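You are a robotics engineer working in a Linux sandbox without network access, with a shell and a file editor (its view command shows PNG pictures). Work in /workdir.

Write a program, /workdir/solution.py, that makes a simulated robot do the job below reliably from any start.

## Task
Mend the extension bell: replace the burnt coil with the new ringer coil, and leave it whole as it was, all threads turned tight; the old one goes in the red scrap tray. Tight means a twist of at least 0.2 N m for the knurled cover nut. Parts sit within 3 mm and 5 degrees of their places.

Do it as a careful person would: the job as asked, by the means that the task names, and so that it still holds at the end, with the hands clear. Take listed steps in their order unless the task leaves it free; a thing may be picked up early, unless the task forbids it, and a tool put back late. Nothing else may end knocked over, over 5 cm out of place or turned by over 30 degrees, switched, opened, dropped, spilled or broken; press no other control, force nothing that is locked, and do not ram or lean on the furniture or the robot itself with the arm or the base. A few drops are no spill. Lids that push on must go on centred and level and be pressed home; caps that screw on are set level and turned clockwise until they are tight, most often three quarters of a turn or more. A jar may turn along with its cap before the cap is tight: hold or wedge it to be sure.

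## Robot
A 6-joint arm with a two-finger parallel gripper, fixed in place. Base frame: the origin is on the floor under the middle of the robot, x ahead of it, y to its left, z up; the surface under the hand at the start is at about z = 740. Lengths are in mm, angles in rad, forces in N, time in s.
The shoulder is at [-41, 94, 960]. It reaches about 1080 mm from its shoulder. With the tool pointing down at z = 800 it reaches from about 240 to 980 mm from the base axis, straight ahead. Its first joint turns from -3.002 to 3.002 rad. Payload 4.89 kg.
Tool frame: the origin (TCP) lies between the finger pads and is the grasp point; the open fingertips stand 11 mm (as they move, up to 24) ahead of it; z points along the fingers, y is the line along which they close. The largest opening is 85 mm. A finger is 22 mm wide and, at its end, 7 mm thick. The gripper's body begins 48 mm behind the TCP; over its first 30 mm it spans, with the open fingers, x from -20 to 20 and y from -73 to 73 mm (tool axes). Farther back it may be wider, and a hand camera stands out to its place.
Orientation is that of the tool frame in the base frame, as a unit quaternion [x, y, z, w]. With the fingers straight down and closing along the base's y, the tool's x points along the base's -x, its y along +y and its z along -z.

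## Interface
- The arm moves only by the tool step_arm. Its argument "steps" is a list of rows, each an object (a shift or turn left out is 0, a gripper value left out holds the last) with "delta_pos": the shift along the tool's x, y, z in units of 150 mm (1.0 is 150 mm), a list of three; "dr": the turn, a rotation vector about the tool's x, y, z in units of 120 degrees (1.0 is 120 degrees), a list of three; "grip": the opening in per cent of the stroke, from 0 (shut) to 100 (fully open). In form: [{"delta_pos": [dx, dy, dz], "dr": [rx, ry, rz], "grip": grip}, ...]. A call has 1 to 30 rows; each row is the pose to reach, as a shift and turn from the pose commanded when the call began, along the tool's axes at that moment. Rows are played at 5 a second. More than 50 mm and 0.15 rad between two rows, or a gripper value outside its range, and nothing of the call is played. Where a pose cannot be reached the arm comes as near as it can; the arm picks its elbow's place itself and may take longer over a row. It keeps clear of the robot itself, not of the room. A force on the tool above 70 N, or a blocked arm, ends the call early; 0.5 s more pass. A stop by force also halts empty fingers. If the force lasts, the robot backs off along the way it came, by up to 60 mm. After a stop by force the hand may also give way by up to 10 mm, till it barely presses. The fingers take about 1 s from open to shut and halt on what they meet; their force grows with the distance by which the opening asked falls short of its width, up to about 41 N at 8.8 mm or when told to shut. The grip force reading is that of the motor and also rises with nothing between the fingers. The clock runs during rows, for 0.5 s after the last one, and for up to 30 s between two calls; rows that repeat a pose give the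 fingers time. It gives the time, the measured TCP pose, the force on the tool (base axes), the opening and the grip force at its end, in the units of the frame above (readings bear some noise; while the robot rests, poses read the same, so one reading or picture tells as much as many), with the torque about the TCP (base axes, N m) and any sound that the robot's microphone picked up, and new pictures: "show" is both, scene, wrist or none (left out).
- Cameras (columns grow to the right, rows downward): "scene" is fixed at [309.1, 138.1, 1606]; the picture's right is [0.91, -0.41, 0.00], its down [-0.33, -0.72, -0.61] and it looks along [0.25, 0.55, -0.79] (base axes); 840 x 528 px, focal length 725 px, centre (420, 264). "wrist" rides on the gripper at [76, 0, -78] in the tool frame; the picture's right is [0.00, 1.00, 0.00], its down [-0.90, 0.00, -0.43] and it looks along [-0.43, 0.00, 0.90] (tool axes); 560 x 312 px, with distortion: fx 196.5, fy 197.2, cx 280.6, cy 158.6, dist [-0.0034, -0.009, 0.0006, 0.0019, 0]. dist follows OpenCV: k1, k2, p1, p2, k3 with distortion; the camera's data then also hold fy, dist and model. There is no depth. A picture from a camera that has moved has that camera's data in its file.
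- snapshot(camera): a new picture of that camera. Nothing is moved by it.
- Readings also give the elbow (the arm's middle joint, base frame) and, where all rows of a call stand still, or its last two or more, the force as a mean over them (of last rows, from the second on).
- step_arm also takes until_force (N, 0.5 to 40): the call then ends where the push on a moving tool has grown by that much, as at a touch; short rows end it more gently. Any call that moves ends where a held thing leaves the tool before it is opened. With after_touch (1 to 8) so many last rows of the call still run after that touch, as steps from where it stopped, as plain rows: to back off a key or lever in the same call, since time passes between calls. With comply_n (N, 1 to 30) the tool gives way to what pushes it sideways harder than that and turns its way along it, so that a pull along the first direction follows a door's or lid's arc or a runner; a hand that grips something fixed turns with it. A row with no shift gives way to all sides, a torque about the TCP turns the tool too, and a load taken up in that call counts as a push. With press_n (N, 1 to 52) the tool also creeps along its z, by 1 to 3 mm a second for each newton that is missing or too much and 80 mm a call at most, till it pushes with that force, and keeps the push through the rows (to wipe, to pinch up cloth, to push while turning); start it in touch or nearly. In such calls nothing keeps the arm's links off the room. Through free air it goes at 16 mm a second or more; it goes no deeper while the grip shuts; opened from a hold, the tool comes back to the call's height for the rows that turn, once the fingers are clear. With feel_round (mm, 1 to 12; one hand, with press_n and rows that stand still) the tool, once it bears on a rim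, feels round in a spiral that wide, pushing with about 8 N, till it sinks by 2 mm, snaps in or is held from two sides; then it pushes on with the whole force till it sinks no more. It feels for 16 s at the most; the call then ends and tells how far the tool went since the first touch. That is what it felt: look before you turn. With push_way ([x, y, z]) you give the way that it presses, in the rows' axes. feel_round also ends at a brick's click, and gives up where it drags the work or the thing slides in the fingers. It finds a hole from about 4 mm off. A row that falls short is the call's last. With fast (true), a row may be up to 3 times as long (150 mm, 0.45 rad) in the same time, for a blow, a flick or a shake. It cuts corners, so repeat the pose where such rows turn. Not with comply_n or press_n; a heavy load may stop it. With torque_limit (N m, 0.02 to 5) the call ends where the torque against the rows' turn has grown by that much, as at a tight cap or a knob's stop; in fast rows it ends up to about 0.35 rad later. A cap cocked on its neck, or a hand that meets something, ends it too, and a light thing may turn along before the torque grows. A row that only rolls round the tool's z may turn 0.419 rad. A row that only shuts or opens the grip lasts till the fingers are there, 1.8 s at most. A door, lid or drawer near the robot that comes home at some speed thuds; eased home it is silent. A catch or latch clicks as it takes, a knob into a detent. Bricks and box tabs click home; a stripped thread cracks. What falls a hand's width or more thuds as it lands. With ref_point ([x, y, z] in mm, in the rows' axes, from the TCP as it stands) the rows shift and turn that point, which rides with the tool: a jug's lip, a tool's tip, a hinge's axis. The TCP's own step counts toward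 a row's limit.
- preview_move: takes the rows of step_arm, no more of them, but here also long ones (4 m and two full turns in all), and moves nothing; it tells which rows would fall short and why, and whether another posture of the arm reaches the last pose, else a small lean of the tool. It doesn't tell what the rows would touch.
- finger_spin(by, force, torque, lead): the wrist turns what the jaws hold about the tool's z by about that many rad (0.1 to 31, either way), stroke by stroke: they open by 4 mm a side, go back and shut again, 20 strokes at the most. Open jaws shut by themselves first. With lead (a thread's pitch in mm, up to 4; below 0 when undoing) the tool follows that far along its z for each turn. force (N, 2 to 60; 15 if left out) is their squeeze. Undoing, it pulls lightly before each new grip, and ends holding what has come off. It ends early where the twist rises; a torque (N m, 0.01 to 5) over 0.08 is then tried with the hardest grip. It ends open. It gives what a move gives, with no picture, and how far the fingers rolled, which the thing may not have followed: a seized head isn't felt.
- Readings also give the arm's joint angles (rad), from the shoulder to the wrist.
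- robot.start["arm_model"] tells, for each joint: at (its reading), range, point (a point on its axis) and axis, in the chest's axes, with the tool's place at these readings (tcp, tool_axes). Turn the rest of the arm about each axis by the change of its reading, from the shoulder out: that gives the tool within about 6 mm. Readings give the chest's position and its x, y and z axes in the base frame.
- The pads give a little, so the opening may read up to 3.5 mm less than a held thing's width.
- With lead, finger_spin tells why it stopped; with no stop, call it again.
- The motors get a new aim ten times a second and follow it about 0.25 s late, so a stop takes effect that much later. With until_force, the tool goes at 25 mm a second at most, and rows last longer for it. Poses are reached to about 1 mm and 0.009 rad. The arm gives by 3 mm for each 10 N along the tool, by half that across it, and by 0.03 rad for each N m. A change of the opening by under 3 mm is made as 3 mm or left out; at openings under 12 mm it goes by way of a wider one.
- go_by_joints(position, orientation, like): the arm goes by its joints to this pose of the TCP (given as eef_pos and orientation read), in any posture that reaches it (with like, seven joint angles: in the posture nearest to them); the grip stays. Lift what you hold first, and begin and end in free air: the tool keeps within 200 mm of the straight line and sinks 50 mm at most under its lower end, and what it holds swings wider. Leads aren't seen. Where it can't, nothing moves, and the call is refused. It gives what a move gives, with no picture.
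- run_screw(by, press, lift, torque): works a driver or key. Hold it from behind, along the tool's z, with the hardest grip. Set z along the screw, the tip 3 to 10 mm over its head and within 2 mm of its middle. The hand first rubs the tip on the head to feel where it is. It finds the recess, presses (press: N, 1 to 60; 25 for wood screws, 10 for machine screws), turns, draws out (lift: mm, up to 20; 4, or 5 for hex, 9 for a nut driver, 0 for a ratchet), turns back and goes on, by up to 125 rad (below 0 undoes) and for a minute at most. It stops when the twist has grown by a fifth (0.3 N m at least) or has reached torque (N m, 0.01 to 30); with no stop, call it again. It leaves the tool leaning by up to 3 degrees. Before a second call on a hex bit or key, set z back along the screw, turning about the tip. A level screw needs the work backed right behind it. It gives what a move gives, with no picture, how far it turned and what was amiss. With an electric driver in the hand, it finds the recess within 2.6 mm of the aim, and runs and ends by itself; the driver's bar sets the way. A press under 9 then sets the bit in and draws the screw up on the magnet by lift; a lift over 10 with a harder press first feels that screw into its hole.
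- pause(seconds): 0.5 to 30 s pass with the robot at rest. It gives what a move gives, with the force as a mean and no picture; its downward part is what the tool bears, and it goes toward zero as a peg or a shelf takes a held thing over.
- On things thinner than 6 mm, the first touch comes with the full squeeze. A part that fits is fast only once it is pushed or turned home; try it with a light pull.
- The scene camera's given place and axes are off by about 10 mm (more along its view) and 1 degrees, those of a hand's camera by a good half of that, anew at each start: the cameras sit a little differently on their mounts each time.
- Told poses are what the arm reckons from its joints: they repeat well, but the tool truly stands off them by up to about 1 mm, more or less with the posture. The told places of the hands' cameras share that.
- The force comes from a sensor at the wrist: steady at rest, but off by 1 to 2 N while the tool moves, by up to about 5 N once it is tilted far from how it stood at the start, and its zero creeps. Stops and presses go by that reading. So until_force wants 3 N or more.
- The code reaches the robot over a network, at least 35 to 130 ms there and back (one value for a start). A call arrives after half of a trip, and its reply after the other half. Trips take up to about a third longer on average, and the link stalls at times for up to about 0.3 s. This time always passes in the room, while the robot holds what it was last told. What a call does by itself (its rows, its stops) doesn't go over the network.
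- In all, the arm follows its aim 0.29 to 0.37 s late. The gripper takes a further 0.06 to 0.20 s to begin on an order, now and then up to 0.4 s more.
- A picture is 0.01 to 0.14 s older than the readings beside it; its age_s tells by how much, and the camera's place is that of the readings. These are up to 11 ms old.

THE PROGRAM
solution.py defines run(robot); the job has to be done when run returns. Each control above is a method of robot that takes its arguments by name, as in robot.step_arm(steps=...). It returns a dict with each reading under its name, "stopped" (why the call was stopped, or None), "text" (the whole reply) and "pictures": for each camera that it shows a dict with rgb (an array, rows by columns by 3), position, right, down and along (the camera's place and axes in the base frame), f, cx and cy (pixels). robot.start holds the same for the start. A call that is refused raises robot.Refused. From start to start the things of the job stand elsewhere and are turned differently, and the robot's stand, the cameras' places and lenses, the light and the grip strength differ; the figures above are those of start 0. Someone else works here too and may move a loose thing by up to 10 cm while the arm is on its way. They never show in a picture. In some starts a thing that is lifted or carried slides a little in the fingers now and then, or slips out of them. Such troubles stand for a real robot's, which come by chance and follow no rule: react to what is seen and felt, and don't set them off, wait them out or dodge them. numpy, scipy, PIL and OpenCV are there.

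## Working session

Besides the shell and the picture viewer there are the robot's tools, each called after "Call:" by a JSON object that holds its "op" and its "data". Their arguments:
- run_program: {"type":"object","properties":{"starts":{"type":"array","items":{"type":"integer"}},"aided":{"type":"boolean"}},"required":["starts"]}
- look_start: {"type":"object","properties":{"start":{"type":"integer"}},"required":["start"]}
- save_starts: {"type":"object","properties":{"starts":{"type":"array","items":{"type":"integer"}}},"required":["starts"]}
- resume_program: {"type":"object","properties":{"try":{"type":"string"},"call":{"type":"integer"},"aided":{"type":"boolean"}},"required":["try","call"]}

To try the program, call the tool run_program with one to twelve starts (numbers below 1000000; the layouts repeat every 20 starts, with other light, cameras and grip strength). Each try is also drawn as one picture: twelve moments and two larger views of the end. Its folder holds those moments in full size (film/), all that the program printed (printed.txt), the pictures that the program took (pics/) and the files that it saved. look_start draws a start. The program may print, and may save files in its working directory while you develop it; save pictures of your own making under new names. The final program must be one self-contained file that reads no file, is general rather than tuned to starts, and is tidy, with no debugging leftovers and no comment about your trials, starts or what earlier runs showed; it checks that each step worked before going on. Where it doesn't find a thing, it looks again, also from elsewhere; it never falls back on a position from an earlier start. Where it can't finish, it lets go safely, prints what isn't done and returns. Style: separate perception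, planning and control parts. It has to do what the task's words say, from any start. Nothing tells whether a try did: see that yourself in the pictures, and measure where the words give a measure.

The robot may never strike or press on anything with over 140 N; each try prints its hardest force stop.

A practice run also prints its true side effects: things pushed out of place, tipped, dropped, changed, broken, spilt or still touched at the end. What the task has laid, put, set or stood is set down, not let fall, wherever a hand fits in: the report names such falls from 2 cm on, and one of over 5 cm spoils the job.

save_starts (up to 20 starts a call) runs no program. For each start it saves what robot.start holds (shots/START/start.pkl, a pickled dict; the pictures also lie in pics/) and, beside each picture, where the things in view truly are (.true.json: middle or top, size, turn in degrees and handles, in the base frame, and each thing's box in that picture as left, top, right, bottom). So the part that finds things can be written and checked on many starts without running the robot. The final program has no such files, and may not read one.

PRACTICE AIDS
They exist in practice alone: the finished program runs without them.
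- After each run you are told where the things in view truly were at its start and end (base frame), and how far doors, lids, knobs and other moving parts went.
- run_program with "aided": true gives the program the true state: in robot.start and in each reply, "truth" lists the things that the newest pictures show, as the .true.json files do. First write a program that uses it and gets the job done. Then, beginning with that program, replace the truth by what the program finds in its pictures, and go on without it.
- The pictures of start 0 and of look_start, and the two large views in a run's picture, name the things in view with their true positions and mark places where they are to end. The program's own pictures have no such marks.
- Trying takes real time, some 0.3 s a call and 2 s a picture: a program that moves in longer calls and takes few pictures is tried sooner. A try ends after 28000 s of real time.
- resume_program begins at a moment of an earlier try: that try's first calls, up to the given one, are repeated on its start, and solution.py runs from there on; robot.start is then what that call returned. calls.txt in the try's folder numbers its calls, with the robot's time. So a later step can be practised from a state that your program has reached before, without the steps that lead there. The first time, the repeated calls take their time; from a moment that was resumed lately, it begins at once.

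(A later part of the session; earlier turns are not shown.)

```bash
cd /workdir; cat src/c_percept.py
```

```text
# ----------------------------------------------------------------------------------------------
# Perception
# ----------------------------------------------------------------------------------------------

# Leeways along and about x, y and z.
RESTING = (5, 5, 0.3, 0.004, 0.004, 0.06)
SEATED = (2, 2, 0.3, 0.004, 0.004, 0.035)
HELD = (1.5, 0.3, 0.6, 0.004, 0.015, 0.004)
SLID = (4, 0.3, 4, 0.004, 0.1, 0.004)
RECOGNISED = 0.5


def fingertip(opening):
    """How far the fingertips stand ahead of the TCP at this opening."""
    return float(np.interp(opening, (0, 26, 41, 47, 60, 72, 85), (23.9, 23.5, 22.4, 21.3, 19, 15.8, 11)))


def finger_blocks(opening):
    """Corners of convex blocks, in the tool frame, that enclose the fingers and the palm."""
    tip, inner = fingertip(opening), opening / 2
    blocks = [grid((-20, 20), (-45, 45), (-70, -52))]
    for side in (-1, 1):
        pad = np.vstack([grid((-12, 12), (inner, inner + 9), (tip + 1,)),
                         grid((-12, 12), (inner, inner + 16), (tip - 39,))])
        link = np.vstack([grid((-15, 15), (inner + 1, inner + 21), (tip - 39,)),
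                          grid((-15, 15), (inner + 37,), (tip - 56,)), grid((-20, 20), (7, 55), (-66,))])
        blocks += [pad * (1, side, 1), link * (1, side, 1)]
    return blocks


class Mount:
    """How a camera truly sits, relative to its told place."""

    def __init__(self):
        self.error = np.eye(4)


class View:
    """One picture, free of lens distortion, with its camera's place."""

    def __init__(self, picture, mount):
        self.mount = mount
        axes = np.column_stack([picture["right"], picture["down"], picture["along"]])
        self.told = make_pose(picture["position"], Rotation.from_matrix(axes).as_matrix())
        self.lens = np.array([[picture["f"], 0, picture["cx"]],
                              [0, picture.get("fy", picture["f"]), picture["cy"]], [0, 0, 1]])
        rgb = np.asarray(picture["rgb"], np.float32)
        distortion = np.asarray(picture.get("dist", np.zeros(5)), float)
        maps = cv2.initUndistortRectifyMap(self.lens, distortion, None, self.lens, rgb.shape[1::-1], cv2.CV_32FC1)
        rgb = cv2.remap(rgb, *maps, cv2.INTER_CUBIC, borderMode=cv2.BORDER_REPLICATE).clip(0, 255)
        self.rgb = cv2.GaussianBlur(rgb, (0, 0), 0.7)
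        logs = np.log(self.rgb + 4)
        colour = np.dstack([logs[..., 0] - logs[..., 1], logs[..., 2] - logs[..., 1], logs[..., 1]])
        woody = cv2.inRange(colour, (0.05, -0.5, 3.9), (0.4, -0.12, 5.5)) > 0
        self.colour = colour - np.median(colour[woody] if woody.any() else colour.reshape(-1, 3), axis=0)
        self.clear = np.zeros(rgb.shape[:2], np.float32)
        self.clear[3:-3, 3:-3] = 1
        self._likeness = {}

    @property
    def pose(self):
        return self.told @ self.mount.error

    def project(self, points, poses=np.eye(4)):
        """Pixels of the points as placed by the pose, or by each pose."""
        matrix = self.lens @ (inverse(self.pose) @ poses)[..., :3, :]
        image = np.float32(points) @ np.float32(np.swapaxes(matrix[..., :3], -1, -2))
        image += np.float32(matrix[..., None, :, 3])
        return np.where(image[..., 2:] > 5, image[..., :2] / np.maximum(image[..., 2:], 5), np.float32(-99))

    def hide(self, points, margin=1):
        """Leaves the convex hull of the points out of all measurements."""
        hull = cv2.convexHull(self.project(points).clip(-3000, 3000).round().astype(np.int32))
        cv2.fillConvexPoly(self.clear, hull, 0)
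        cv2.polylines(self.clear, [hull], True, 0, 2 * margin)

    def likeness(self, material):
        """Per pixel, from 0 to 1, how well its colour fits the material."""
        if material not in self._likeness:
            low, high = np.float32(MATERIALS[material])
            excess = (self.colour - self.colour.clip(low, high)) / COLOUR_BLUR
            self._likeness[material] = np.exp(-0.5 * (excess ** 2).sum(-1))
        return self._likeness[material]


def sample(image, pixels):
    """The image's values at the pixels (rows x columns x 2); 0 outside it."""
    return cv2.remap(image, np.ascontiguousarray(pixels, np.float32), None, cv2.INTER_LINEAR)


def facing(shape, poses, view):
    """The poses, with round things turned toward the camera, and the camera's place in their frames."""
    eye = np.einsum("...ji,...j->...i", poses[..., :3, :3], origin(view.pose) - origin(poses))
    if not shape.is_round:
        return poses, eye
    spin = flat_pose(np.zeros(3), np.arctan2(eye[..., 1], eye[..., 0]))
    return poses @ spin, np.stack([np.hypot(eye[..., 0], eye[..., 1]), 0 * eye[..., 0], eye[..., 2]], -1)


def faces_eye(points, normals, eye):
    """Cosine of the angle between each normal and the way to the eye."""
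    return (eye @ normals.T - (points * normals).sum(1)) / np.linalg.norm(eye, axis=-1, keepdims=True)


def edge_pixels(shape, poses, eye, view):
    """Per pose and edge sample: its pixel, the normal that points off its face, whether it is
    in sight, and whether it lies on the outline. A crease belongs to the face that looks higher."""
    point, tangent, face, inward, neighbour = shape.edges.transpose(1, 0, 2)
    pixels = view.project(point, poses)
    normal = unit(view.project(point + tangent, poses) - pixels)[..., ::-1] * np.float32([1, -1])
    normal *= -np.sign(((view.project(point + inward, poses) - pixels) * normal).sum(-1, keepdims=True))
    outline = faces_eye(point, neighbour, eye) < 0.02
    higher = poses[..., 2, :3] @ (face - neighbour).T >= 0
    in_sight = (faces_eye(point, face, eye) > 0.05) & (outline | higher) & (sample(view.clear, pixels) > 0.99)
    return pixels, normal, in_sight, outline


def contrast(a, b):
    return np.linalg.norm(a - b, axis=-1) / (0.25 * (a + b).sum(-1) + 25)


def match_edges(shape, pose, view, reach):
    """Seeks each edge sample within reach pixels across its edge.

    Returns the matched samples' base frame points, their found pixels, normals and weights.
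    """
    poses, eye = facing(shape, pose[None], view)
    pixels, normal, in_sight, outline = (a[0] for a in edge_pixels(shape, poses, eye, view))
    steps = np.arange(-reach - 2.5, reach + 2.6, 0.5, dtype=np.float32)
    lines = pixels[:, None] + steps[:, None] * normal[:, None]
    rgb, like = sample(view.rgb, lines), sample(view.likeness(shape.material), lines)
    slope = np.linalg.norm(rgb[:, 2:] - rgb[:, :-2], axis=-1)
    before, here, after = slope[:, 3:-5], slope[:, 4:-4], slope[:, 5:-3]
    inside, outside = like[:, :-10], like[:, 10:]
    if shape is PLATE:
        trust = inside * sample(view.likeness("wood"), lines)[:, 10:] * outline[:, None]
    else:
        trust = (0.15 + 0.85 * inside) * (1 - 0.6 * outside * outline[:, None])
    trust *= np.minimum(contrast(rgb[:, :-10], rgb[:, 10:]) / 0.15, 1)
    trust *= (here >= before) & (here >= after) & (sample(view.clear, lines)[:, 5:-5] > 0.99)
    best = np.argmax(trust * np.sqrt(here) * np.exp(-0.7 * (steps[5:-5] / reach) ** 2), axis=1)
    pick = np.arange(len(best)), best
    bend = np.minimum(before[pick] - 2 * here[pick] + after[pick], -1e-6)
    offset = steps[5:-5][best] + 0.25 * (before[pick] - after[pick]) / bend
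    keep = in_sight & (trust[pick] > 0.05)
    found = pixels + offset[:, None] * normal
    return place(poses[0], shape.edges[keep, 0]), found[keep], normal[keep], trust[pick][keep]


def edge_errors(views, matches, motion):
    """Weighted distances in pixels from the matched points, moved by motion, to their edges."""
    return np.concatenate([((view.project(points, motion) - found) * normal).sum(1) * np.sqrt(weight)
                           for view, (points, found, normal, weight) in zip(views, matches)])


def solve(errors, start, reach):
    """The parameters, in units of their leeway, that make the errors least."""
    def residuals(x):
        return np.concatenate([errors(x) / 0.4, x])

    def jacobian(x):
        steps = 0.02 * np.eye(len(x))
        return np.column_stack([(residuals(x + step) - residuals(x - step)) / 0.04 for step in steps])

    def loss(squares):
        scale = np.full(len(squares), (0.6 * reach) ** 2)
        scale[-len(start):] = 1e9
        ratio = 1 + squares / scale
        return np.array([scale * np.log(ratio), 1 / ratio, 0 * ratio])

    return least_squares(residuals, start, jacobian, loss=loss, max_nfev=6).x


def refine(shape, pose, views, leeway, axes=np.eye(3), reaches=(6, 4, 2, 2)):
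    """Fits the pose to the edges. leeway: how far it may shift along and turn about the axes."""
    def moved(x):
        change = x * leeway
        return nudged(pose, np.concatenate([axes @ change[:3], axes @ change[3:]]))

    x = np.zeros(6)
    for reach in reaches:
        matches = [match_edges(shape, moved(x), view, reach) for view in views]
        back = inverse(moved(x))
        x = solve(lambda trial: edge_errors(views, matches, moved(trial) @ back), x, reach)
    return moved(x)


def calibrate(bell, views):
    """Fits the hand camera's mount and the bell's pose together to the outline of the plate."""
    mount = views[0].mount

    def moved(x):
        mount.error = nudged(np.eye(4), x[:6] * (6, 6, 10, 0.012, 0.012, 0.012))
        return nudged(bell, (10 * x[6], 10 * x[7], 0, 0, 0, 0.1 * x[8]))

    x = np.zeros(9)
    for reach in (16, 12, 8, 5, 3, 2, 2):
        pose = moved(x)
        matches = [match_edges(PLATE, pose, view, reach) for view in views]
        x = solve(lambda trial: edge_errors(views, matches, moved(trial) @ inverse(pose)), x, reach)
    return moved(x)


def outline_support(bell, views):
    """How many samples of the plate's outline the views bear out to within a pixel."""
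    matches = [match_edges(PLATE, bell, view, 2) for view in views]
    near = [np.abs(((view.project(points) - found) * normal).sum(1)) < 1
            for view, (points, found, normal, _) in zip(views, matches)]
    return int(sum(weight[ok].sum() for (*_, weight), ok in zip(matches, near)))


def score(shape, poses, views, gap=1.5):
    """For each pose, from 0 to 1, how well the views show the thing there."""
    total, weights = 0, 1e-6
    for view in views:
        turned, eye = facing(shape, poses, view)
        like = view.likeness(shape.material)
        point, normal = shape.skin.transpose(1, 0, 2)
        pixels = view.project(point, turned)
        area = faces_eye(point, normal, eye).clip(0) * (0.2 + (turned[:, 2, :3] @ normal.T).clip(0))
        seen = area * sample(view.clear, pixels)
        skin = (seen * sample(like, pixels)).sum(1) / (seen.sum(1) + 1e-6)
        pixels, across, in_sight, outline = edge_pixels(shape, turned, eye, view)
        inner, outer = pixels - gap * across, pixels + gap * across
        edge = np.minimum(contrast(sample(view.rgb, inner), sample(view.rgb, outer)) / 0.2, 1)
        edge *= (0.3 + 0.7 * sample(like, inner)) * (1 - 0.6 * sample(like, outer) * outline)
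        edge = (edge * in_sight).sum(1) / (in_sight.sum(1) + 3)
        weight = (seen.sum(1) / (area.sum(1) + 1e-6)) ** 2
        total, weights = total + weight * (0.3 * skin + 0.7 * edge), weights + weight
    return total / np.maximum(weights, 0.4 * len(views))


def bell_score(poses, views):
    """For each pose, from 0 to 1, how well the views show the bell's colours there."""
    result = 1.0
    for material, points in BELL_PATTERN.items():
        shown, seen = 0, 0
        for view in views:
            pixels = view.project(points, poses)
            clear = sample(view.clear, pixels)
            shown, seen = shown + (clear * sample(view.likeness(material), pixels)).sum(1), seen + clear.sum(1)
        result = result * shown / np.maximum(seen, 0.5 * len(points))
    return result ** (1 / 3)


def in_batches(mark, poses, *arguments):
    return np.concatenate([mark(poses[i:i + 2000], *arguments) for i in range(0, len(poses), 2000)])


def climb(mark, seeds, leeway, axes=np.eye(3), keep=8, rounds=7):
    """Improves the best seeds by random trials. mark(poses, gap) rates poses, more sharply for a
    smaller gap. Returns the surviving poses and their marks, the best first."""
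    random = np.random.default_rng(0)
    order = np.argsort(-in_batches(mark, seeds, 3.0))
    cells = [tuple(cell) for cell in np.round(origin(seeds[order[:40 * keep]]) / 15)]
    crowding = np.array([cells[:i].count(cell) for i, cell in enumerate(cells)])
    poses = seeds[order[np.flatnonzero(crowding < 8)[:keep]]]
    for step, gap in enumerate(np.linspace(3, 1.5, rounds)):
        changes = random.normal(size=(len(poses), 24, 6)) * leeway * 0.7 ** step
        changes[:, 0] = 0
        trials = nudged(poses[:, None], changes @ np.kron(np.eye(2), axes.T))
        marks = in_batches(mark, trials.reshape(-1, 4, 4), gap).reshape(len(poses), -1)
        order = np.argsort(-marks.max(1))[:max(4, int(0.7 * len(poses)))]
        poses, marks = trials[order, marks.argmax(1)[order]], marks.max(1)[order]
    return poses, marks


def showing(views, material, points):
    """For each point, the share of the views that show the material at or near it."""
    shown, seen = 0, 0
    for view in views:
        pixels = view.project(points)
        columns, rows = np.round(pixels).astype(int).clip(0, np.array(view.clear.shape[::-1]) - 1).T
        clear = view.clear[rows, columns]
        shown = shown + clear * cv2.dilate(cv2.blur(view.likeness(material), (3, 3)), np.ones((7, 7)))[rows, columns]
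        seen = seen + clear
    return shown / np.maximum(seen, 1)


def square_about(centre, reach, pitch, height=TABLE):
    return grid(spread(2 * reach, pitch) + centre[0], spread(2 * reach, pitch) + centre[1], (height,))


def seek_bell(views, centre, reach):
    """The likeliest poses of the bell near the centre, and their marks."""
    points = square_about(centre, reach, 10)
    points = points[np.argsort(-showing(views, "plate", points + PLATE_TOP * Z))[:1500]]
    seeds = flat_pose(points[:, None], np.arange(0, 2 * math.pi, math.pi / 12)).reshape(-1, 4, 4)
    return climb(lambda poses, _: bell_score(poses, views), seeds, np.array([8, 8, 0, 0, 0, 0.12]), keep=30)


def same_spin(shape, pose, like):
    """A round thing's spin cannot be seen, so it keeps that of the other pose."""
    if not shape.is_round:
        return pose
    return make_pose(origin(pose), swing(like[:3, 2], pose[:3, 2]) @ like[:3, :3])


def locate(shape, guess, views, leeway, axes=np.eye(3)):
    """The thing's pose within about the leeway of the guess, and its score."""
    leeway = np.array(leeway, float)
    wide = leeway * (leeway > (1, 1, 1, 0.03, 0.03, 0.03))
    changes = np.random.default_rng(0).uniform(-1.5, 1.5, (300, 6)) * wide
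    changes[0] = 0
    seeds = nudged(guess, changes @ np.kron(np.eye(2), axes.T))
    poses, _ = climb(lambda trials, gap: score(shape, trials, views, gap), seeds, 0.4 * wide, axes, 4, 5)
    pose = same_spin(shape, refine(shape, poses[0], views, leeway, axes, (3, 2, 2)), guess)
    return pose, float(score(shape, pose[None], views)[0])


def resting_axes(shape):
    """Orientations in which the thing can rest on a level top, and the height of its middle in each."""
    upright, on_side, on_end = np.eye(3), turn(math.pi / 2 * X), turn(math.pi / 2 * Y)
    if shape.is_round:
        ways = [(upright, 2, 1), (on_side, 1, 8)]
    else:
        ways = [(upright, 2, 18), (on_side, 1, 18)] + [(on_end, 0, 9)] * (shape is COVER)
    return [(turn(k * math.pi / count * Z) @ axes, shape.size[up] / 2) for axes, up, count in ways for k in range(count)]


def seek(shape, views, supports, guesses, is_allowed):
    """Searches for a thing lying anyhow on one of the support points, or near one of the guesses.

    Returns its pose and its score.
    """
    seeds = [np.reshape(guesses, (-1, 4, 4))]
    for height, ways in itertools.groupby(resting_axes(shape), key=lambda way: way[1]):
        shown = showing(views, shape.material, supports + 2 * height * Z)
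        likely = supports[np.argsort(-shown)[:min(900, max(50, np.sum(shown > 0.4)))]]
        seeds += [make_pose(likely + height * Z, axes) for axes, _ in ways]
    seeds = np.concatenate(seeds)

    def mark(poses, gap):
        return score(shape, poses, views, gap) * is_allowed(origin(poses))

    leeway = np.array([4, 4, 4, 0.16, 0.16, 0.12])
    poses, _ = climb(mark, seeds, leeway, keep=70, rounds=9)
    poses = np.array([refine(shape, pose, views, leeway, reaches=(3, 2)) for pose in poses[:3]])
    marks = mark(poses, 1.5)
    return poses[marks.argmax()], float(marks.max())


def cover_face(pose, normal, views):
    """How striped and how dark a long face of the cover looks: each from -1 to 1, 0 if unseen."""
    across = np.cross(normal, X)
    points = np.array([24.5 * normal + u * X + v * across for v in (-8, 0, 8) for u in spread(56, 2)])
    striped, dark, weights = 0.0, 0.0, 0.15
    for view in views:
        weight = unit(origin(view.pose) - place(pose, [24.5 * normal])[0]) @ pose[:3, :3] @ normal - 0.15
        pixels = view.project(points, pose).reshape(3, -1, 2)
        if weight > 0 and sample(view.clear, pixels).mean() > 0.95:
            light = sample(view.colour, pixels)[..., 2]
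            ripple = np.abs(light - ndimage.uniform_filter1d(light, 4, axis=1)).mean()
            striped += weight * np.clip(ripple / 0.05 - 1, -1, 1)
            dark += weight * np.clip((-0.55 - np.percentile(light, 75)) / 0.2, -1, 1)
            weights += weight
    return np.array([striped, dark]) / weights


def settled(shape, pose, views):
    """The pose laid exactly on the table, if it nearly rests there."""
    rest = levelled(shape, pose)
    rest = shifted(rest, (TABLE - lowest(shape, rest)) * Z)
    change = difference(pose, rest)
    if abs(change[2]) > 4 or np.linalg.norm(change[3:]) > 0.2:
        return pose
    rest, mark = locate(shape, rest, views, RESTING)
    return rest if mark > score(shape, pose[None], views)[0] - 0.04 else pose


def right_way_up(shape, pose, views):
    """Settles what the outline leaves open: which of the thing's like faces is its top."""
    if shape is not COVER:
        return pose if pose[2, 2] >= 0 else pose @ make_pose(axes=turn(math.pi * X))
    (striped, dark) = np.array([cover_face(pose, turn(k * math.pi / 2 * X) @ Z, views) for k in range(4)]).T

    def evidence(top):
        bottom, sides = (top + 2) % 4, [(top + 1) % 4, (top + 3) % 4]
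        return striped[sides].sum() - striped[top] - striped[bottom] + 2 * dark[bottom] - dark.sum()

    return pose @ make_pose(axes=turn(max(range(4), key=evidence) * math.pi / 2 * X))


def chart(views, points):
    """For each point of the table's plane (rows x columns x 3): whether it is bare table, and
    whether something stands there or hides it."""
    seen, wood, floor = np.zeros((3,) + points.shape[:2])
    for view in views:
        pixels = view.project(points.reshape(-1, 3)).reshape(points.shape[:2] + (2,))
        clear, colour = sample(view.clear, pixels), sample(view.colour, pixels)
        seen += clear
        wood += clear * sample(view.likeness("wood"), pixels)
        floor += clear * ((colour[..., 1] < -0.1) & (colour[..., 0] < 0.2))
    bare = ndimage.median_filter(wood > 0.5 * seen + 0.1, 5)
    return bare, ndimage.median_filter((wood + floor < 0.5 * seen) & ~bare, 5)
```

```bash
cd /workdir; cat src/d_plan.py
```

```text
# ----------------------------------------------------------------------------------------------
# Planning
# ----------------------------------------------------------------------------------------------

class Site:
    """What is known of the table and the things on it, with maps in cells of 2 mm."""
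    CELL, CELLS = 2.0, 700

    def __init__(self):
        self.bell = self.tray = None
        self.corner = np.zeros(2)
        self.bare = np.zeros((self.CELLS, self.CELLS), bool)
        self.foreign = np.zeros(self.bare.shape, np.float32)
        self.nut = Part("cover nut", NUT, STUD + 70 * Z, bite=13)
        self.cover = Part("coil cover", COVER, STUD + 37.5 * Z, bite=21)
        self.yoke = Part("yoke bar", YOKE, STUD + 52.5 * Z, bite=6.5)
        self.parts = [self.nut, self.cover, self.yoke]

    def seat_of(self, part):
        return self.bell @ make_pose(part.seat)

    def pose_of(self, part):
        return self.seat_of(part) if part.pose is None else part.pose

    def cells(self, points):
        return np.round((points[..., :2] - self.corner) / self.CELL).astype(np.int32).clip(0, self.CELLS - 1)

    def read(self, raster, points):
        cells = self.cells(points)
        return raster[cells[..., 1], cells[..., 0]]

    def footprint(self, points):
        mask = np.zeros(self.bare.shape, np.uint8)
        return cv2.fillConvexPoly(mask, cv2.convexHull(self.cells(points)), 1) > 0

    def widened(self, raster, margin):
        size = 2 * round(margin / self.CELL) + 1
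        return cv2.dilate(np.float32(raster), cv2.getStructuringElement(cv2.MORPH_ELLIPSE, (size, size)))

    def room(self, mask):
        """For each cell, the distance to the nearest one outside the mask."""
        return cv2.distanceTransform(np.uint8(mask), cv2.DIST_L2, 5) * self.CELL

    def survey(self, views):
        """Maps the bare table. Whatever else is there is taken to rise steeply from its border."""
        self.corner = origin(self.bell)[:2] - self.CELL * self.CELLS / 2
        steps = np.arange(self.CELLS) * self.CELL
        points = grid(steps + self.corner[0], steps + self.corner[1], (TABLE,)).reshape(self.CELLS, self.CELLS, 3)
        self.bare, taken = chart(views, points.transpose(1, 0, 2))
        self.foreign = np.float32(np.minimum(2 * self.room(taken) + 10, 280) * taken)
        self.claim(place(self.bell, PLATE.corners))

    def claim(self, points):
        """Takes a known thing, with what it hid, off the map of foreign things."""
        known = self.widened(self.footprint(points), 24) > 0
        self.foreign[known] = 0
        self.bare |= self.widened(self.footprint(points), 12) > 0

    def heights(self, without=None):
        """Height above the table of the highest thing in each cell."""
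        heights = self.foreign.copy()
        if self.bell is None:
            return heights
        blocks = [place(self.bell, block) for block in BELL_BLOCKS]
        blocks += [place(self.pose_of(part), part.shape.corners)
                   for part in self.parts if part is not without and not part.lost]
        if self.tray is not None:
            heights[self.footprint(place(self.tray, TRAY.corners))] = TRAY.size[2]
            heights[self.footprint(place(self.tray, TRAY.corners * (0.9, 0.88, 1)))] = TRAY_FLOOR
        for block in blocks:
            np.maximum(heights, block[:, 2].max() - TABLE, out=heights, where=self.footprint(block))
        return heights

    def supports(self, centre, reach, part):
        """Points near the centre on which the part may have come to rest."""
        points = square_about(centre, reach, 5)
        heights = self.heights(part) * (self.foreign == 0)
        low, high = (self.read(raster, points) for raster in (-self.widened(-heights, 8), self.widened(heights, 8)))
        uneven = high - low > 8
        return np.vstack([points + low[:, None] * Z, points[uneven] + np.minimum(high, low + 16)[uneven, None] * Z])

    def is_vacant(self, points, part):
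        """False where the middle of another part lies."""
        others = [origin(self.pose_of(other)) for other in self.parts if other is not part and not other.lost]
        return np.linalg.norm(points[:, None] - np.array(others), axis=-1).min(1) > 9


class Kinematics:
    """The arm's joints, from the model that the robot gives of itself."""
    ELBOW, WRIST_BEND, ROLL = 2, 4, 5

    def __init__(self, start):
        model = start["arm_model"]
        self.moving = np.flatnonzero(np.any(model["axis"], axis=1))
        chest = make_pose(start["chest position"], np.transpose(start["chest axes"]))
        self.axes = unit(np.array(model["axis"])[self.moving] @ chest[:3, :3].T)
        self.points = place(chest, np.array(model["point"])[self.moving])
        self.home = chest @ make_pose(model["tcp"], Rotation.from_matrix(np.transpose(model["tool_axes"])).as_matrix())
        self.rest = np.array(model["at"])[self.moving]
        self.limits = np.array(model["range"])[self.moving] + (0.12, -0.12)
        self.limits[self.ELBOW, 0] = 0.33
        self.limits[self.WRIST_BEND] = self.rest[self.WRIST_BEND] + np.array([-1.1, 1.1])

    def outward(self, point):
        """The level direction from the arm's foot to the point."""
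        return unit((point - self.points[0]) * (1, 1, 0))

    def bearing(self, point):
        return math.atan2(*self.outward(point)[1::-1])

    def forward(self, joints):
        """The tool's pose, and each joint's point and axis."""
        motion, points, axes = np.eye(4), [], []
        for point, axis, rotation in zip(self.points, self.axes, turn(self.axes * (joints - self.rest)[:, None])):
            points.append(motion[:3, :3] @ point + motion[:3, 3])
            axes.append(motion[:3, :3] @ axis)
            motion = motion @ make_pose(point - rotation @ point, rotation)
        return motion @ self.home, np.array(points), np.array(axes)

    def solve(self, goal):
        """Joint angles, well within their ranges, that reach the goal in the usual posture, or None."""
        joints = self.rest.copy()
        slew = wrapped(self.bearing(origin(goal)) - self.bearing(origin(self.home)))
        upright = make_pose(axes=swing(goal[:3, 2], -Z) @ goal[:3, :3])
        joints[0] += slew
        joints[self.ROLL] += slew - heading_of(upright) + heading_of(self.home)
        for _ in range(25):
            pose, points, axes = self.forward(joints)
            error = difference(pose, goal) * (1, 1, 1, 300, 300, 300)
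            if np.linalg.norm(error) < 1:
                joints[self.ROLL] = wrapped(joints[self.ROLL])
                return joints if np.all((joints > self.limits[:, 0]) & (joints < self.limits[:, 1])) else None
            jacobian = np.hstack([np.cross(axes, origin(pose) - points), 300 * axes]).T
            step = np.linalg.solve(jacobian.T @ jacobian + 100 * np.eye(6), jacobian.T @ error)
            joints += step / max(1, np.abs(step).max() / 0.5)
            joints[self.ELBOW] = max(joints[self.ELBOW], 0.2)
        return None


def hand_points(*openings):
    """Points on the outside of the hand and its camera, in the tool frame."""
    points = [grid((-24, 0, 24), (-45, 0, 45), (-46,)), circle(50, 12, -78 * Z), circle(55, 12, -150 * Z),
              grid((55, 80, 105), (-30, 0, 30), (-58,)), grid((112,), (-30, 0, 30), (-75, -110))]
    for opening, side in itertools.product(openings, (-1, 1)):
        tip, inner = fingertip(opening), opening / 2
        finger = [grid((-11, -4, 4, 11), (inner, inner + 7), (tip,)),
                  grid((-11, 0, 11), (inner, inner + 12), (tip - 18,)),
                  grid((-14, 0, 14), (inner, inner + 21), (tip - 39,)),
                  grid((-20, 0, 20), (inner + 33,), (tip - 58,))]
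        points.append(np.vstack(finger) * (1, side, 1))
    return np.vstack(points)


def surface_points(shape):
    return np.vstack([shape.corners, shape.skin[:, 0], shape.edges[:, 0]])


def backed(tool, length):
    """The tool's pose drawn back along its fingers."""
    return shifted(tool, -length * tool[:3, 2])


@dataclass(eq=False)
class Grasp:
    in_hand: np.ndarray  # the part's pose in the tool frame
    up: np.ndarray       # the direction of its highest face, in the tool frame
    width: float
    opening: float
    cost: float
    square: bool         # straight from above, at its middle


def closing_directions(shape, pose):
    if not shape.is_round:
        axes = [axis for axis, size in zip(pose[:3, :3].T, shape.size) if size <= 80]
    elif abs(pose[2, 2]) > 0.7:
        axes = list(circle(1, 24)[:12] @ pose[:3, :3].T)
    else:
        axes = [unit(np.cross(pose[:3, 2], Z)), pose[:3, 2]]
    return [side * axis for axis in axes for side in (-1, 1) if abs(axis[2]) < 0.7]


def grasps(part, pose, pitches):
    """Ways to take the part. A pitched hand takes it by the upper edge toward which it leans back."""
    shape = part.shape
    up = upward(shape, pose)
    for closing in closing_directions(shape, pose):
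        if abs(closing @ up) > 0.5:
            continue
        along = np.cross(closing, up)
        top, half_length, width = extent(shape, pose, up), extent(shape, pose, along), 2 * extent(shape, pose, closing)
        for pitch, slide, shallow, gap in itertools.product(pitches, (0, -1, 1), (0, 2.5), (16, 7)):
            ahead = -math.cos(pitch) * up - math.sin(pitch) * along
            if pitch:
                tips = max(top - 14, 0) * up + math.copysign(max(half_length - 14, 0), pitch) * along
                tips = tips + min(6, (top - 11 * abs(math.sin(pitch)) - 1.5) / math.cos(pitch)) * ahead
            else:
                tips = (top - min(part.bite, 2 * top - 2.5)) * up
            tips = tips + slide * max(5, 0.4 * half_length) * along - shallow * ahead
            axes = np.column_stack([np.cross(closing, ahead), closing, ahead])
            tool = make_pose(origin(pose) + tips - fingertip(width) * ahead, axes)
            cost = pitch ** 2 + abs(slide) + 0.2 * shallow + 0.3 * (gap < 10) + 2 * (width > 70)
            square = not pitch and not slide and abs(closing @ pose[:3, 1 if not shape.is_round else 2]) > 0.9 - (
                shape.is_round)
            yield Grasp(inverse(tool) @ pose, up @ axes, width, min(width + gap, 85), cost, square)


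def turns_to_upright(shape, up):
    """Quarter turns in the jaws that right a part whose own direction up points upward."""
    if shape is COVER:
        return 0 if up[2] > 0.7 else 1 if abs(up[0]) > 0.7 else 2
    return 0 if abs(up[2]) > 0.7 else 1


def set_down_pose(shape, in_hand, up, heading, point):
    """The tool's pose that stands the held thing on the point, with its direction up upward."""
    axes = pointing_down(heading) @ swing(up, -Z) @ in_hand[:3, :3]
    return make_pose(point + extent(shape, make_pose(axes=axes), Z) * Z, axes) @ inverse(in_hand)


class Planner:
    """Chooses viewpoints, grasps, places to set things down and the ways between them."""
    PITCHES = tuple(np.radians([0, 12, -12, 24, -24, 35, -35, 45, -45, 55, -55]))

    def __init__(self, site, kinematics):
        self.site, self.kinematics = site, kinematics

    def terrain(self, without, margin):
        return self.site.widened(self.site.heights(without), margin)

    def clearance(self, terrain, poses, points):
        points = place(poses, points)
        return (points[..., 2] - TABLE - self.site.read(terrain, points)).min(-1)

    def posture(self, terrain, tool):
        """Joint angles for the pose, if it is in reach with the wrist clear of the terrain."""
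        joints = self.kinematics.solve(tool)
        if joints is None:
            return None
        wrist = np.vstack([circle(45, 6, point - 65 * Z) for point in self.kinematics.forward(joints)[1][3:5]])
        return joints if self.clearance(terrain, np.eye(4), wrist) > 5 else None

    def workable(self, terrain, tool, rise=45):
        return all(self.posture(terrain, pose) is not None for pose in (tool, shifted(tool, rise * Z)))

    def roll_at(self, tool):
        """How far the last joint is from the middle of its range when the tool points down like this."""
        return abs(wrapped(self.kinematics.bearing(origin(tool)) + math.pi - 0.15 - heading_of(tool)))

    def viewpoint(self, target, roll, height, offset=(0, 0), without=None):
        """A pose, as near as may be over the target, from which to look at it; None if there is none."""
        terrain, hand = self.terrain(without, 15), hand_points(85)
        axes = pointing_down(self.kinematics.bearing(target) + math.pi + roll)
        over = np.array([*target[:2], TABLE + height]) + axes[:, :2] @ offset
        for back, rise in sorted(itertools.product(range(0, 260, 20), range(0, 100, 20)), key=sum):
            tool = make_pose(over - back * self.kinematics.outward(target) + rise * Z, axes)
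            if self.clearance(terrain, tool, hand) > 20 and self.posture(terrain, tool) is not None:
                return tool
        return None

    def route(self, start, joints, goal, points, without, margin):
        """Poses from above the start to above the goal that keep the points just clear of the terrain."""
        final = self.kinematics.solve(goal)
        lean = Rotation.from_matrix(swing(start[:3, 2], goal[:3, 2])).as_rotvec()
        roll = heading_of(make_pose(axes=(turn(lean) @ start[:3, :3]).T @ goal[:3, :3]))
        if final is not None:
            change = final - joints
            roll += 2 * math.pi * round((change[Kinematics.ROLL] - change[0] - roll) / (2 * math.pi))
        count = math.ceil(max(distance(start, goal) / 22, (np.linalg.norm(lean) + abs(roll)) / 0.13, 1))
        share = np.linspace(0, 1, count + 1)[:, None]
        poses = make_pose(origin(start) + share * (origin(goal) - origin(start)),
                          turn(share * lean) @ start[:3, :3] @ turn(share * roll * Z))
        needed = poses[:, 2, 3] + margin - self.clearance(self.terrain(without, 12), poses, points)
        needed = np.maximum(ndimage.maximum_filter1d(needed, 3), poses[:, 2, 3])
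        steps = np.arange(count + 1)
        poses[:, 2, 3] = (needed - 20 * np.abs(steps[:, None] - steps)).max(1)
        return poses

    def clear_grasps(self, part, pose, pitches, terrain):
        """The grasps whose hand keeps off the terrain, with the tool's pose for each."""
        hands = {}
        for grasp in grasps(part, pose, pitches):
            key = round(grasp.width), round(grasp.opening)
            if key not in hands:
                hands[key] = hand_points(*key)
            tool = pose @ inverse(grasp.in_hand)
            if self.clearance(terrain, tool, hands[key]) > 0.8:
                yield grasp, tool

    def square_grasp(self, part, pose=None, upright=True):
        """The best grasp from straight above, of an upright part if that is asked; None if there is none."""
        pose = self.site.pose_of(part) if pose is None else pose
        if upright and turns_to_upright(part.shape, pose[2, :3]):
            return None
        terrain, wide = self.terrain(part, 2), self.terrain(part, 20)
        options = [(grasp, tool) for grasp, tool in self.clear_grasps(part, pose, (0,), terrain) if grasp.square]

        def cost(option):
            grasp, tool = option
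            cramped = self.clearance(wide, tool, hand_points(grasp.opening)) < 0.5
            return grasp.cost + 0.1 * self.roll_at(tool) + 0.25 * cramped

        return next((grasp for grasp, tool in sorted(options, key=cost) if self.workable(terrain, tool)), None)

    def free_spots(self, part, near, room):
        """Points of bare table near a place that have about that much room round them, the best first."""
        site = self.site
        points = square_about(origin(site.bell), 450, 10)
        free = site.read(site.room(site.bare & (site.heights(part) == 0)), points)
        inland = site.read(site.room(ndimage.binary_fill_holes(site.bare)), points)
        radius = np.linalg.norm((points - self.kinematics.points[0])[:, :2], axis=1)
        past_gongs = place(inverse(site.bell), points)[:, 1] + 20
        cost = (np.linalg.norm((points - near)[:, :2], axis=1) + 6 * (room - free).clip(0) + 2 * (110 - inland).clip(0)
                + 0.5 * past_gongs.clip(0) + (radius - 790).clip(0) + 2 * (380 - radius).clip(0))
        cost[free < max(part.shape.size) / 2 + 12] = np.inf
        for _ in range(6):
            if np.isfinite(cost.min()):
                best = points[cost.argmin()]
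                yield best
                cost[np.linalg.norm(points - best, axis=1) < 50] = np.inf

    def set_downs(self, part, in_hand, up, opening, points, heading):
        """Workable tool poses that stand the held part on one of the points, turned as little as may be
        from the heading. Where the fingers would meet the table first, the part stays a little above it."""
        terrain = self.terrain(part, 5)
        hand = hand_points(2 * extent(part.shape, in_hand, Y), opening)
        for point, change in itertools.product(points, sorted(np.radians(np.arange(-150, 181, 30)), key=abs)):
            tool = set_down_pose(part.shape, in_hand, up, heading + change, point)
            short = max(0, 1 - self.clearance(terrain, tool, hand))
            if short < (9 if part.shape in (NUT, YOKE) else 2) and self.workable(terrain, tool):
                yield shifted(tool, short * Z)

    def regrasps(self, part, pose, terrain):
        """Grasps with the direction to turn upward, those first that bring the part nearest to upright."""
        options = []
        for grasp, tool in self.clear_grasps(part, pose, self.PITCHES, terrain):
            for quarter in (0, -1, 1):
                up = turn(quarter * math.pi / 2 * Y) @ grasp.up
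                lean = math.acos(np.clip(-up[2], -1, 1))
                if lean < 1.17:
                    left = turns_to_upright(part.shape, up @ grasp.in_hand[:3, :3])
                    cost = 10 * left + grasp.cost + lean ** 2 + 0.02 * self.roll_at(tool)
                    options.append((cost, left, grasp, tool, up))
        return [option[1:] for option in sorted(options, key=lambda option: option[0])]

    def can_go_on(self, part, pose, terrain):
        """Whether a part set down like this can be taken for fitting, or be turned further."""
        left = turns_to_upright(part.shape, pose[2, :3])
        if not left:
            return self.square_grasp(part, pose) is not None
        better = [tool for after, _, tool, _ in self.regrasps(part, pose, terrain) if after < left]
        return any(self.workable(terrain, tool) for tool in better[:16])

    def regrasp(self, part):
        """A grasp, and the tool's pose that then sets the part down where and how it is easier to take."""
        pose, terrain = self.site.pose_of(part), self.terrain(part, 2)
        spots = list(self.free_spots(part, origin(pose), 115))[:3]
        tried = set()
        for _, grasp, tool, up in self.regrasps(part, pose, terrain):
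            key = tuple(np.round(np.concatenate([tool[:3, 1:3].ravel(), up]), 1))
            if key not in tried and self.workable(terrain, tool):
                for goal in self.set_downs(part, grasp.in_hand, up, grasp.opening, spots, heading_of(tool)):
                    rest = goal @ grasp.in_hand
                    if self.can_go_on(part, shifted(rest, (TABLE - lowest(part.shape, rest)) * Z), terrain):
                        return grasp, goal, up
            tried.add(key)
        raise Trouble(f"there is no way to take the {part.name} where it lies")

    def fitting_pose(self, part, in_hand, heading):
        """The tool's pose that has the held part on its seat."""
        axes = levelled(part.shape, make_pose(axes=pointing_down(heading) @ in_hand[:3, :3]))[:3, :3]
        return make_pose(origin(self.site.seat_of(part)), axes) @ inverse(in_hand)

    def fitting_turn(self, part, in_hand):
        """0 or pi: the tool's heading relative to the bell's. The parts go back the way round they
        were; over a coil, the camera stays above the plate."""
        if part.shape is COIL:
            first = math.pi * (part.seat[0] > 0)
        elif part.shape is NUT:
            over = make_pose(origin(self.site.bell), pointing_down(heading_of(self.site.bell)))
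            first = math.pi * (self.roll_at(over) > math.pi / 2)
        else:
            first = math.pi * (in_hand[0, 0] < 0)
        terrain = self.terrain(part, 2)
        for half_turn in (first, math.pi - first):
            if self.workable(terrain, self.fitting_pose(part, in_hand, heading_of(self.site.bell) + half_turn), 70):
                return half_turn
        raise Trouble("the bell is out of reach")
```

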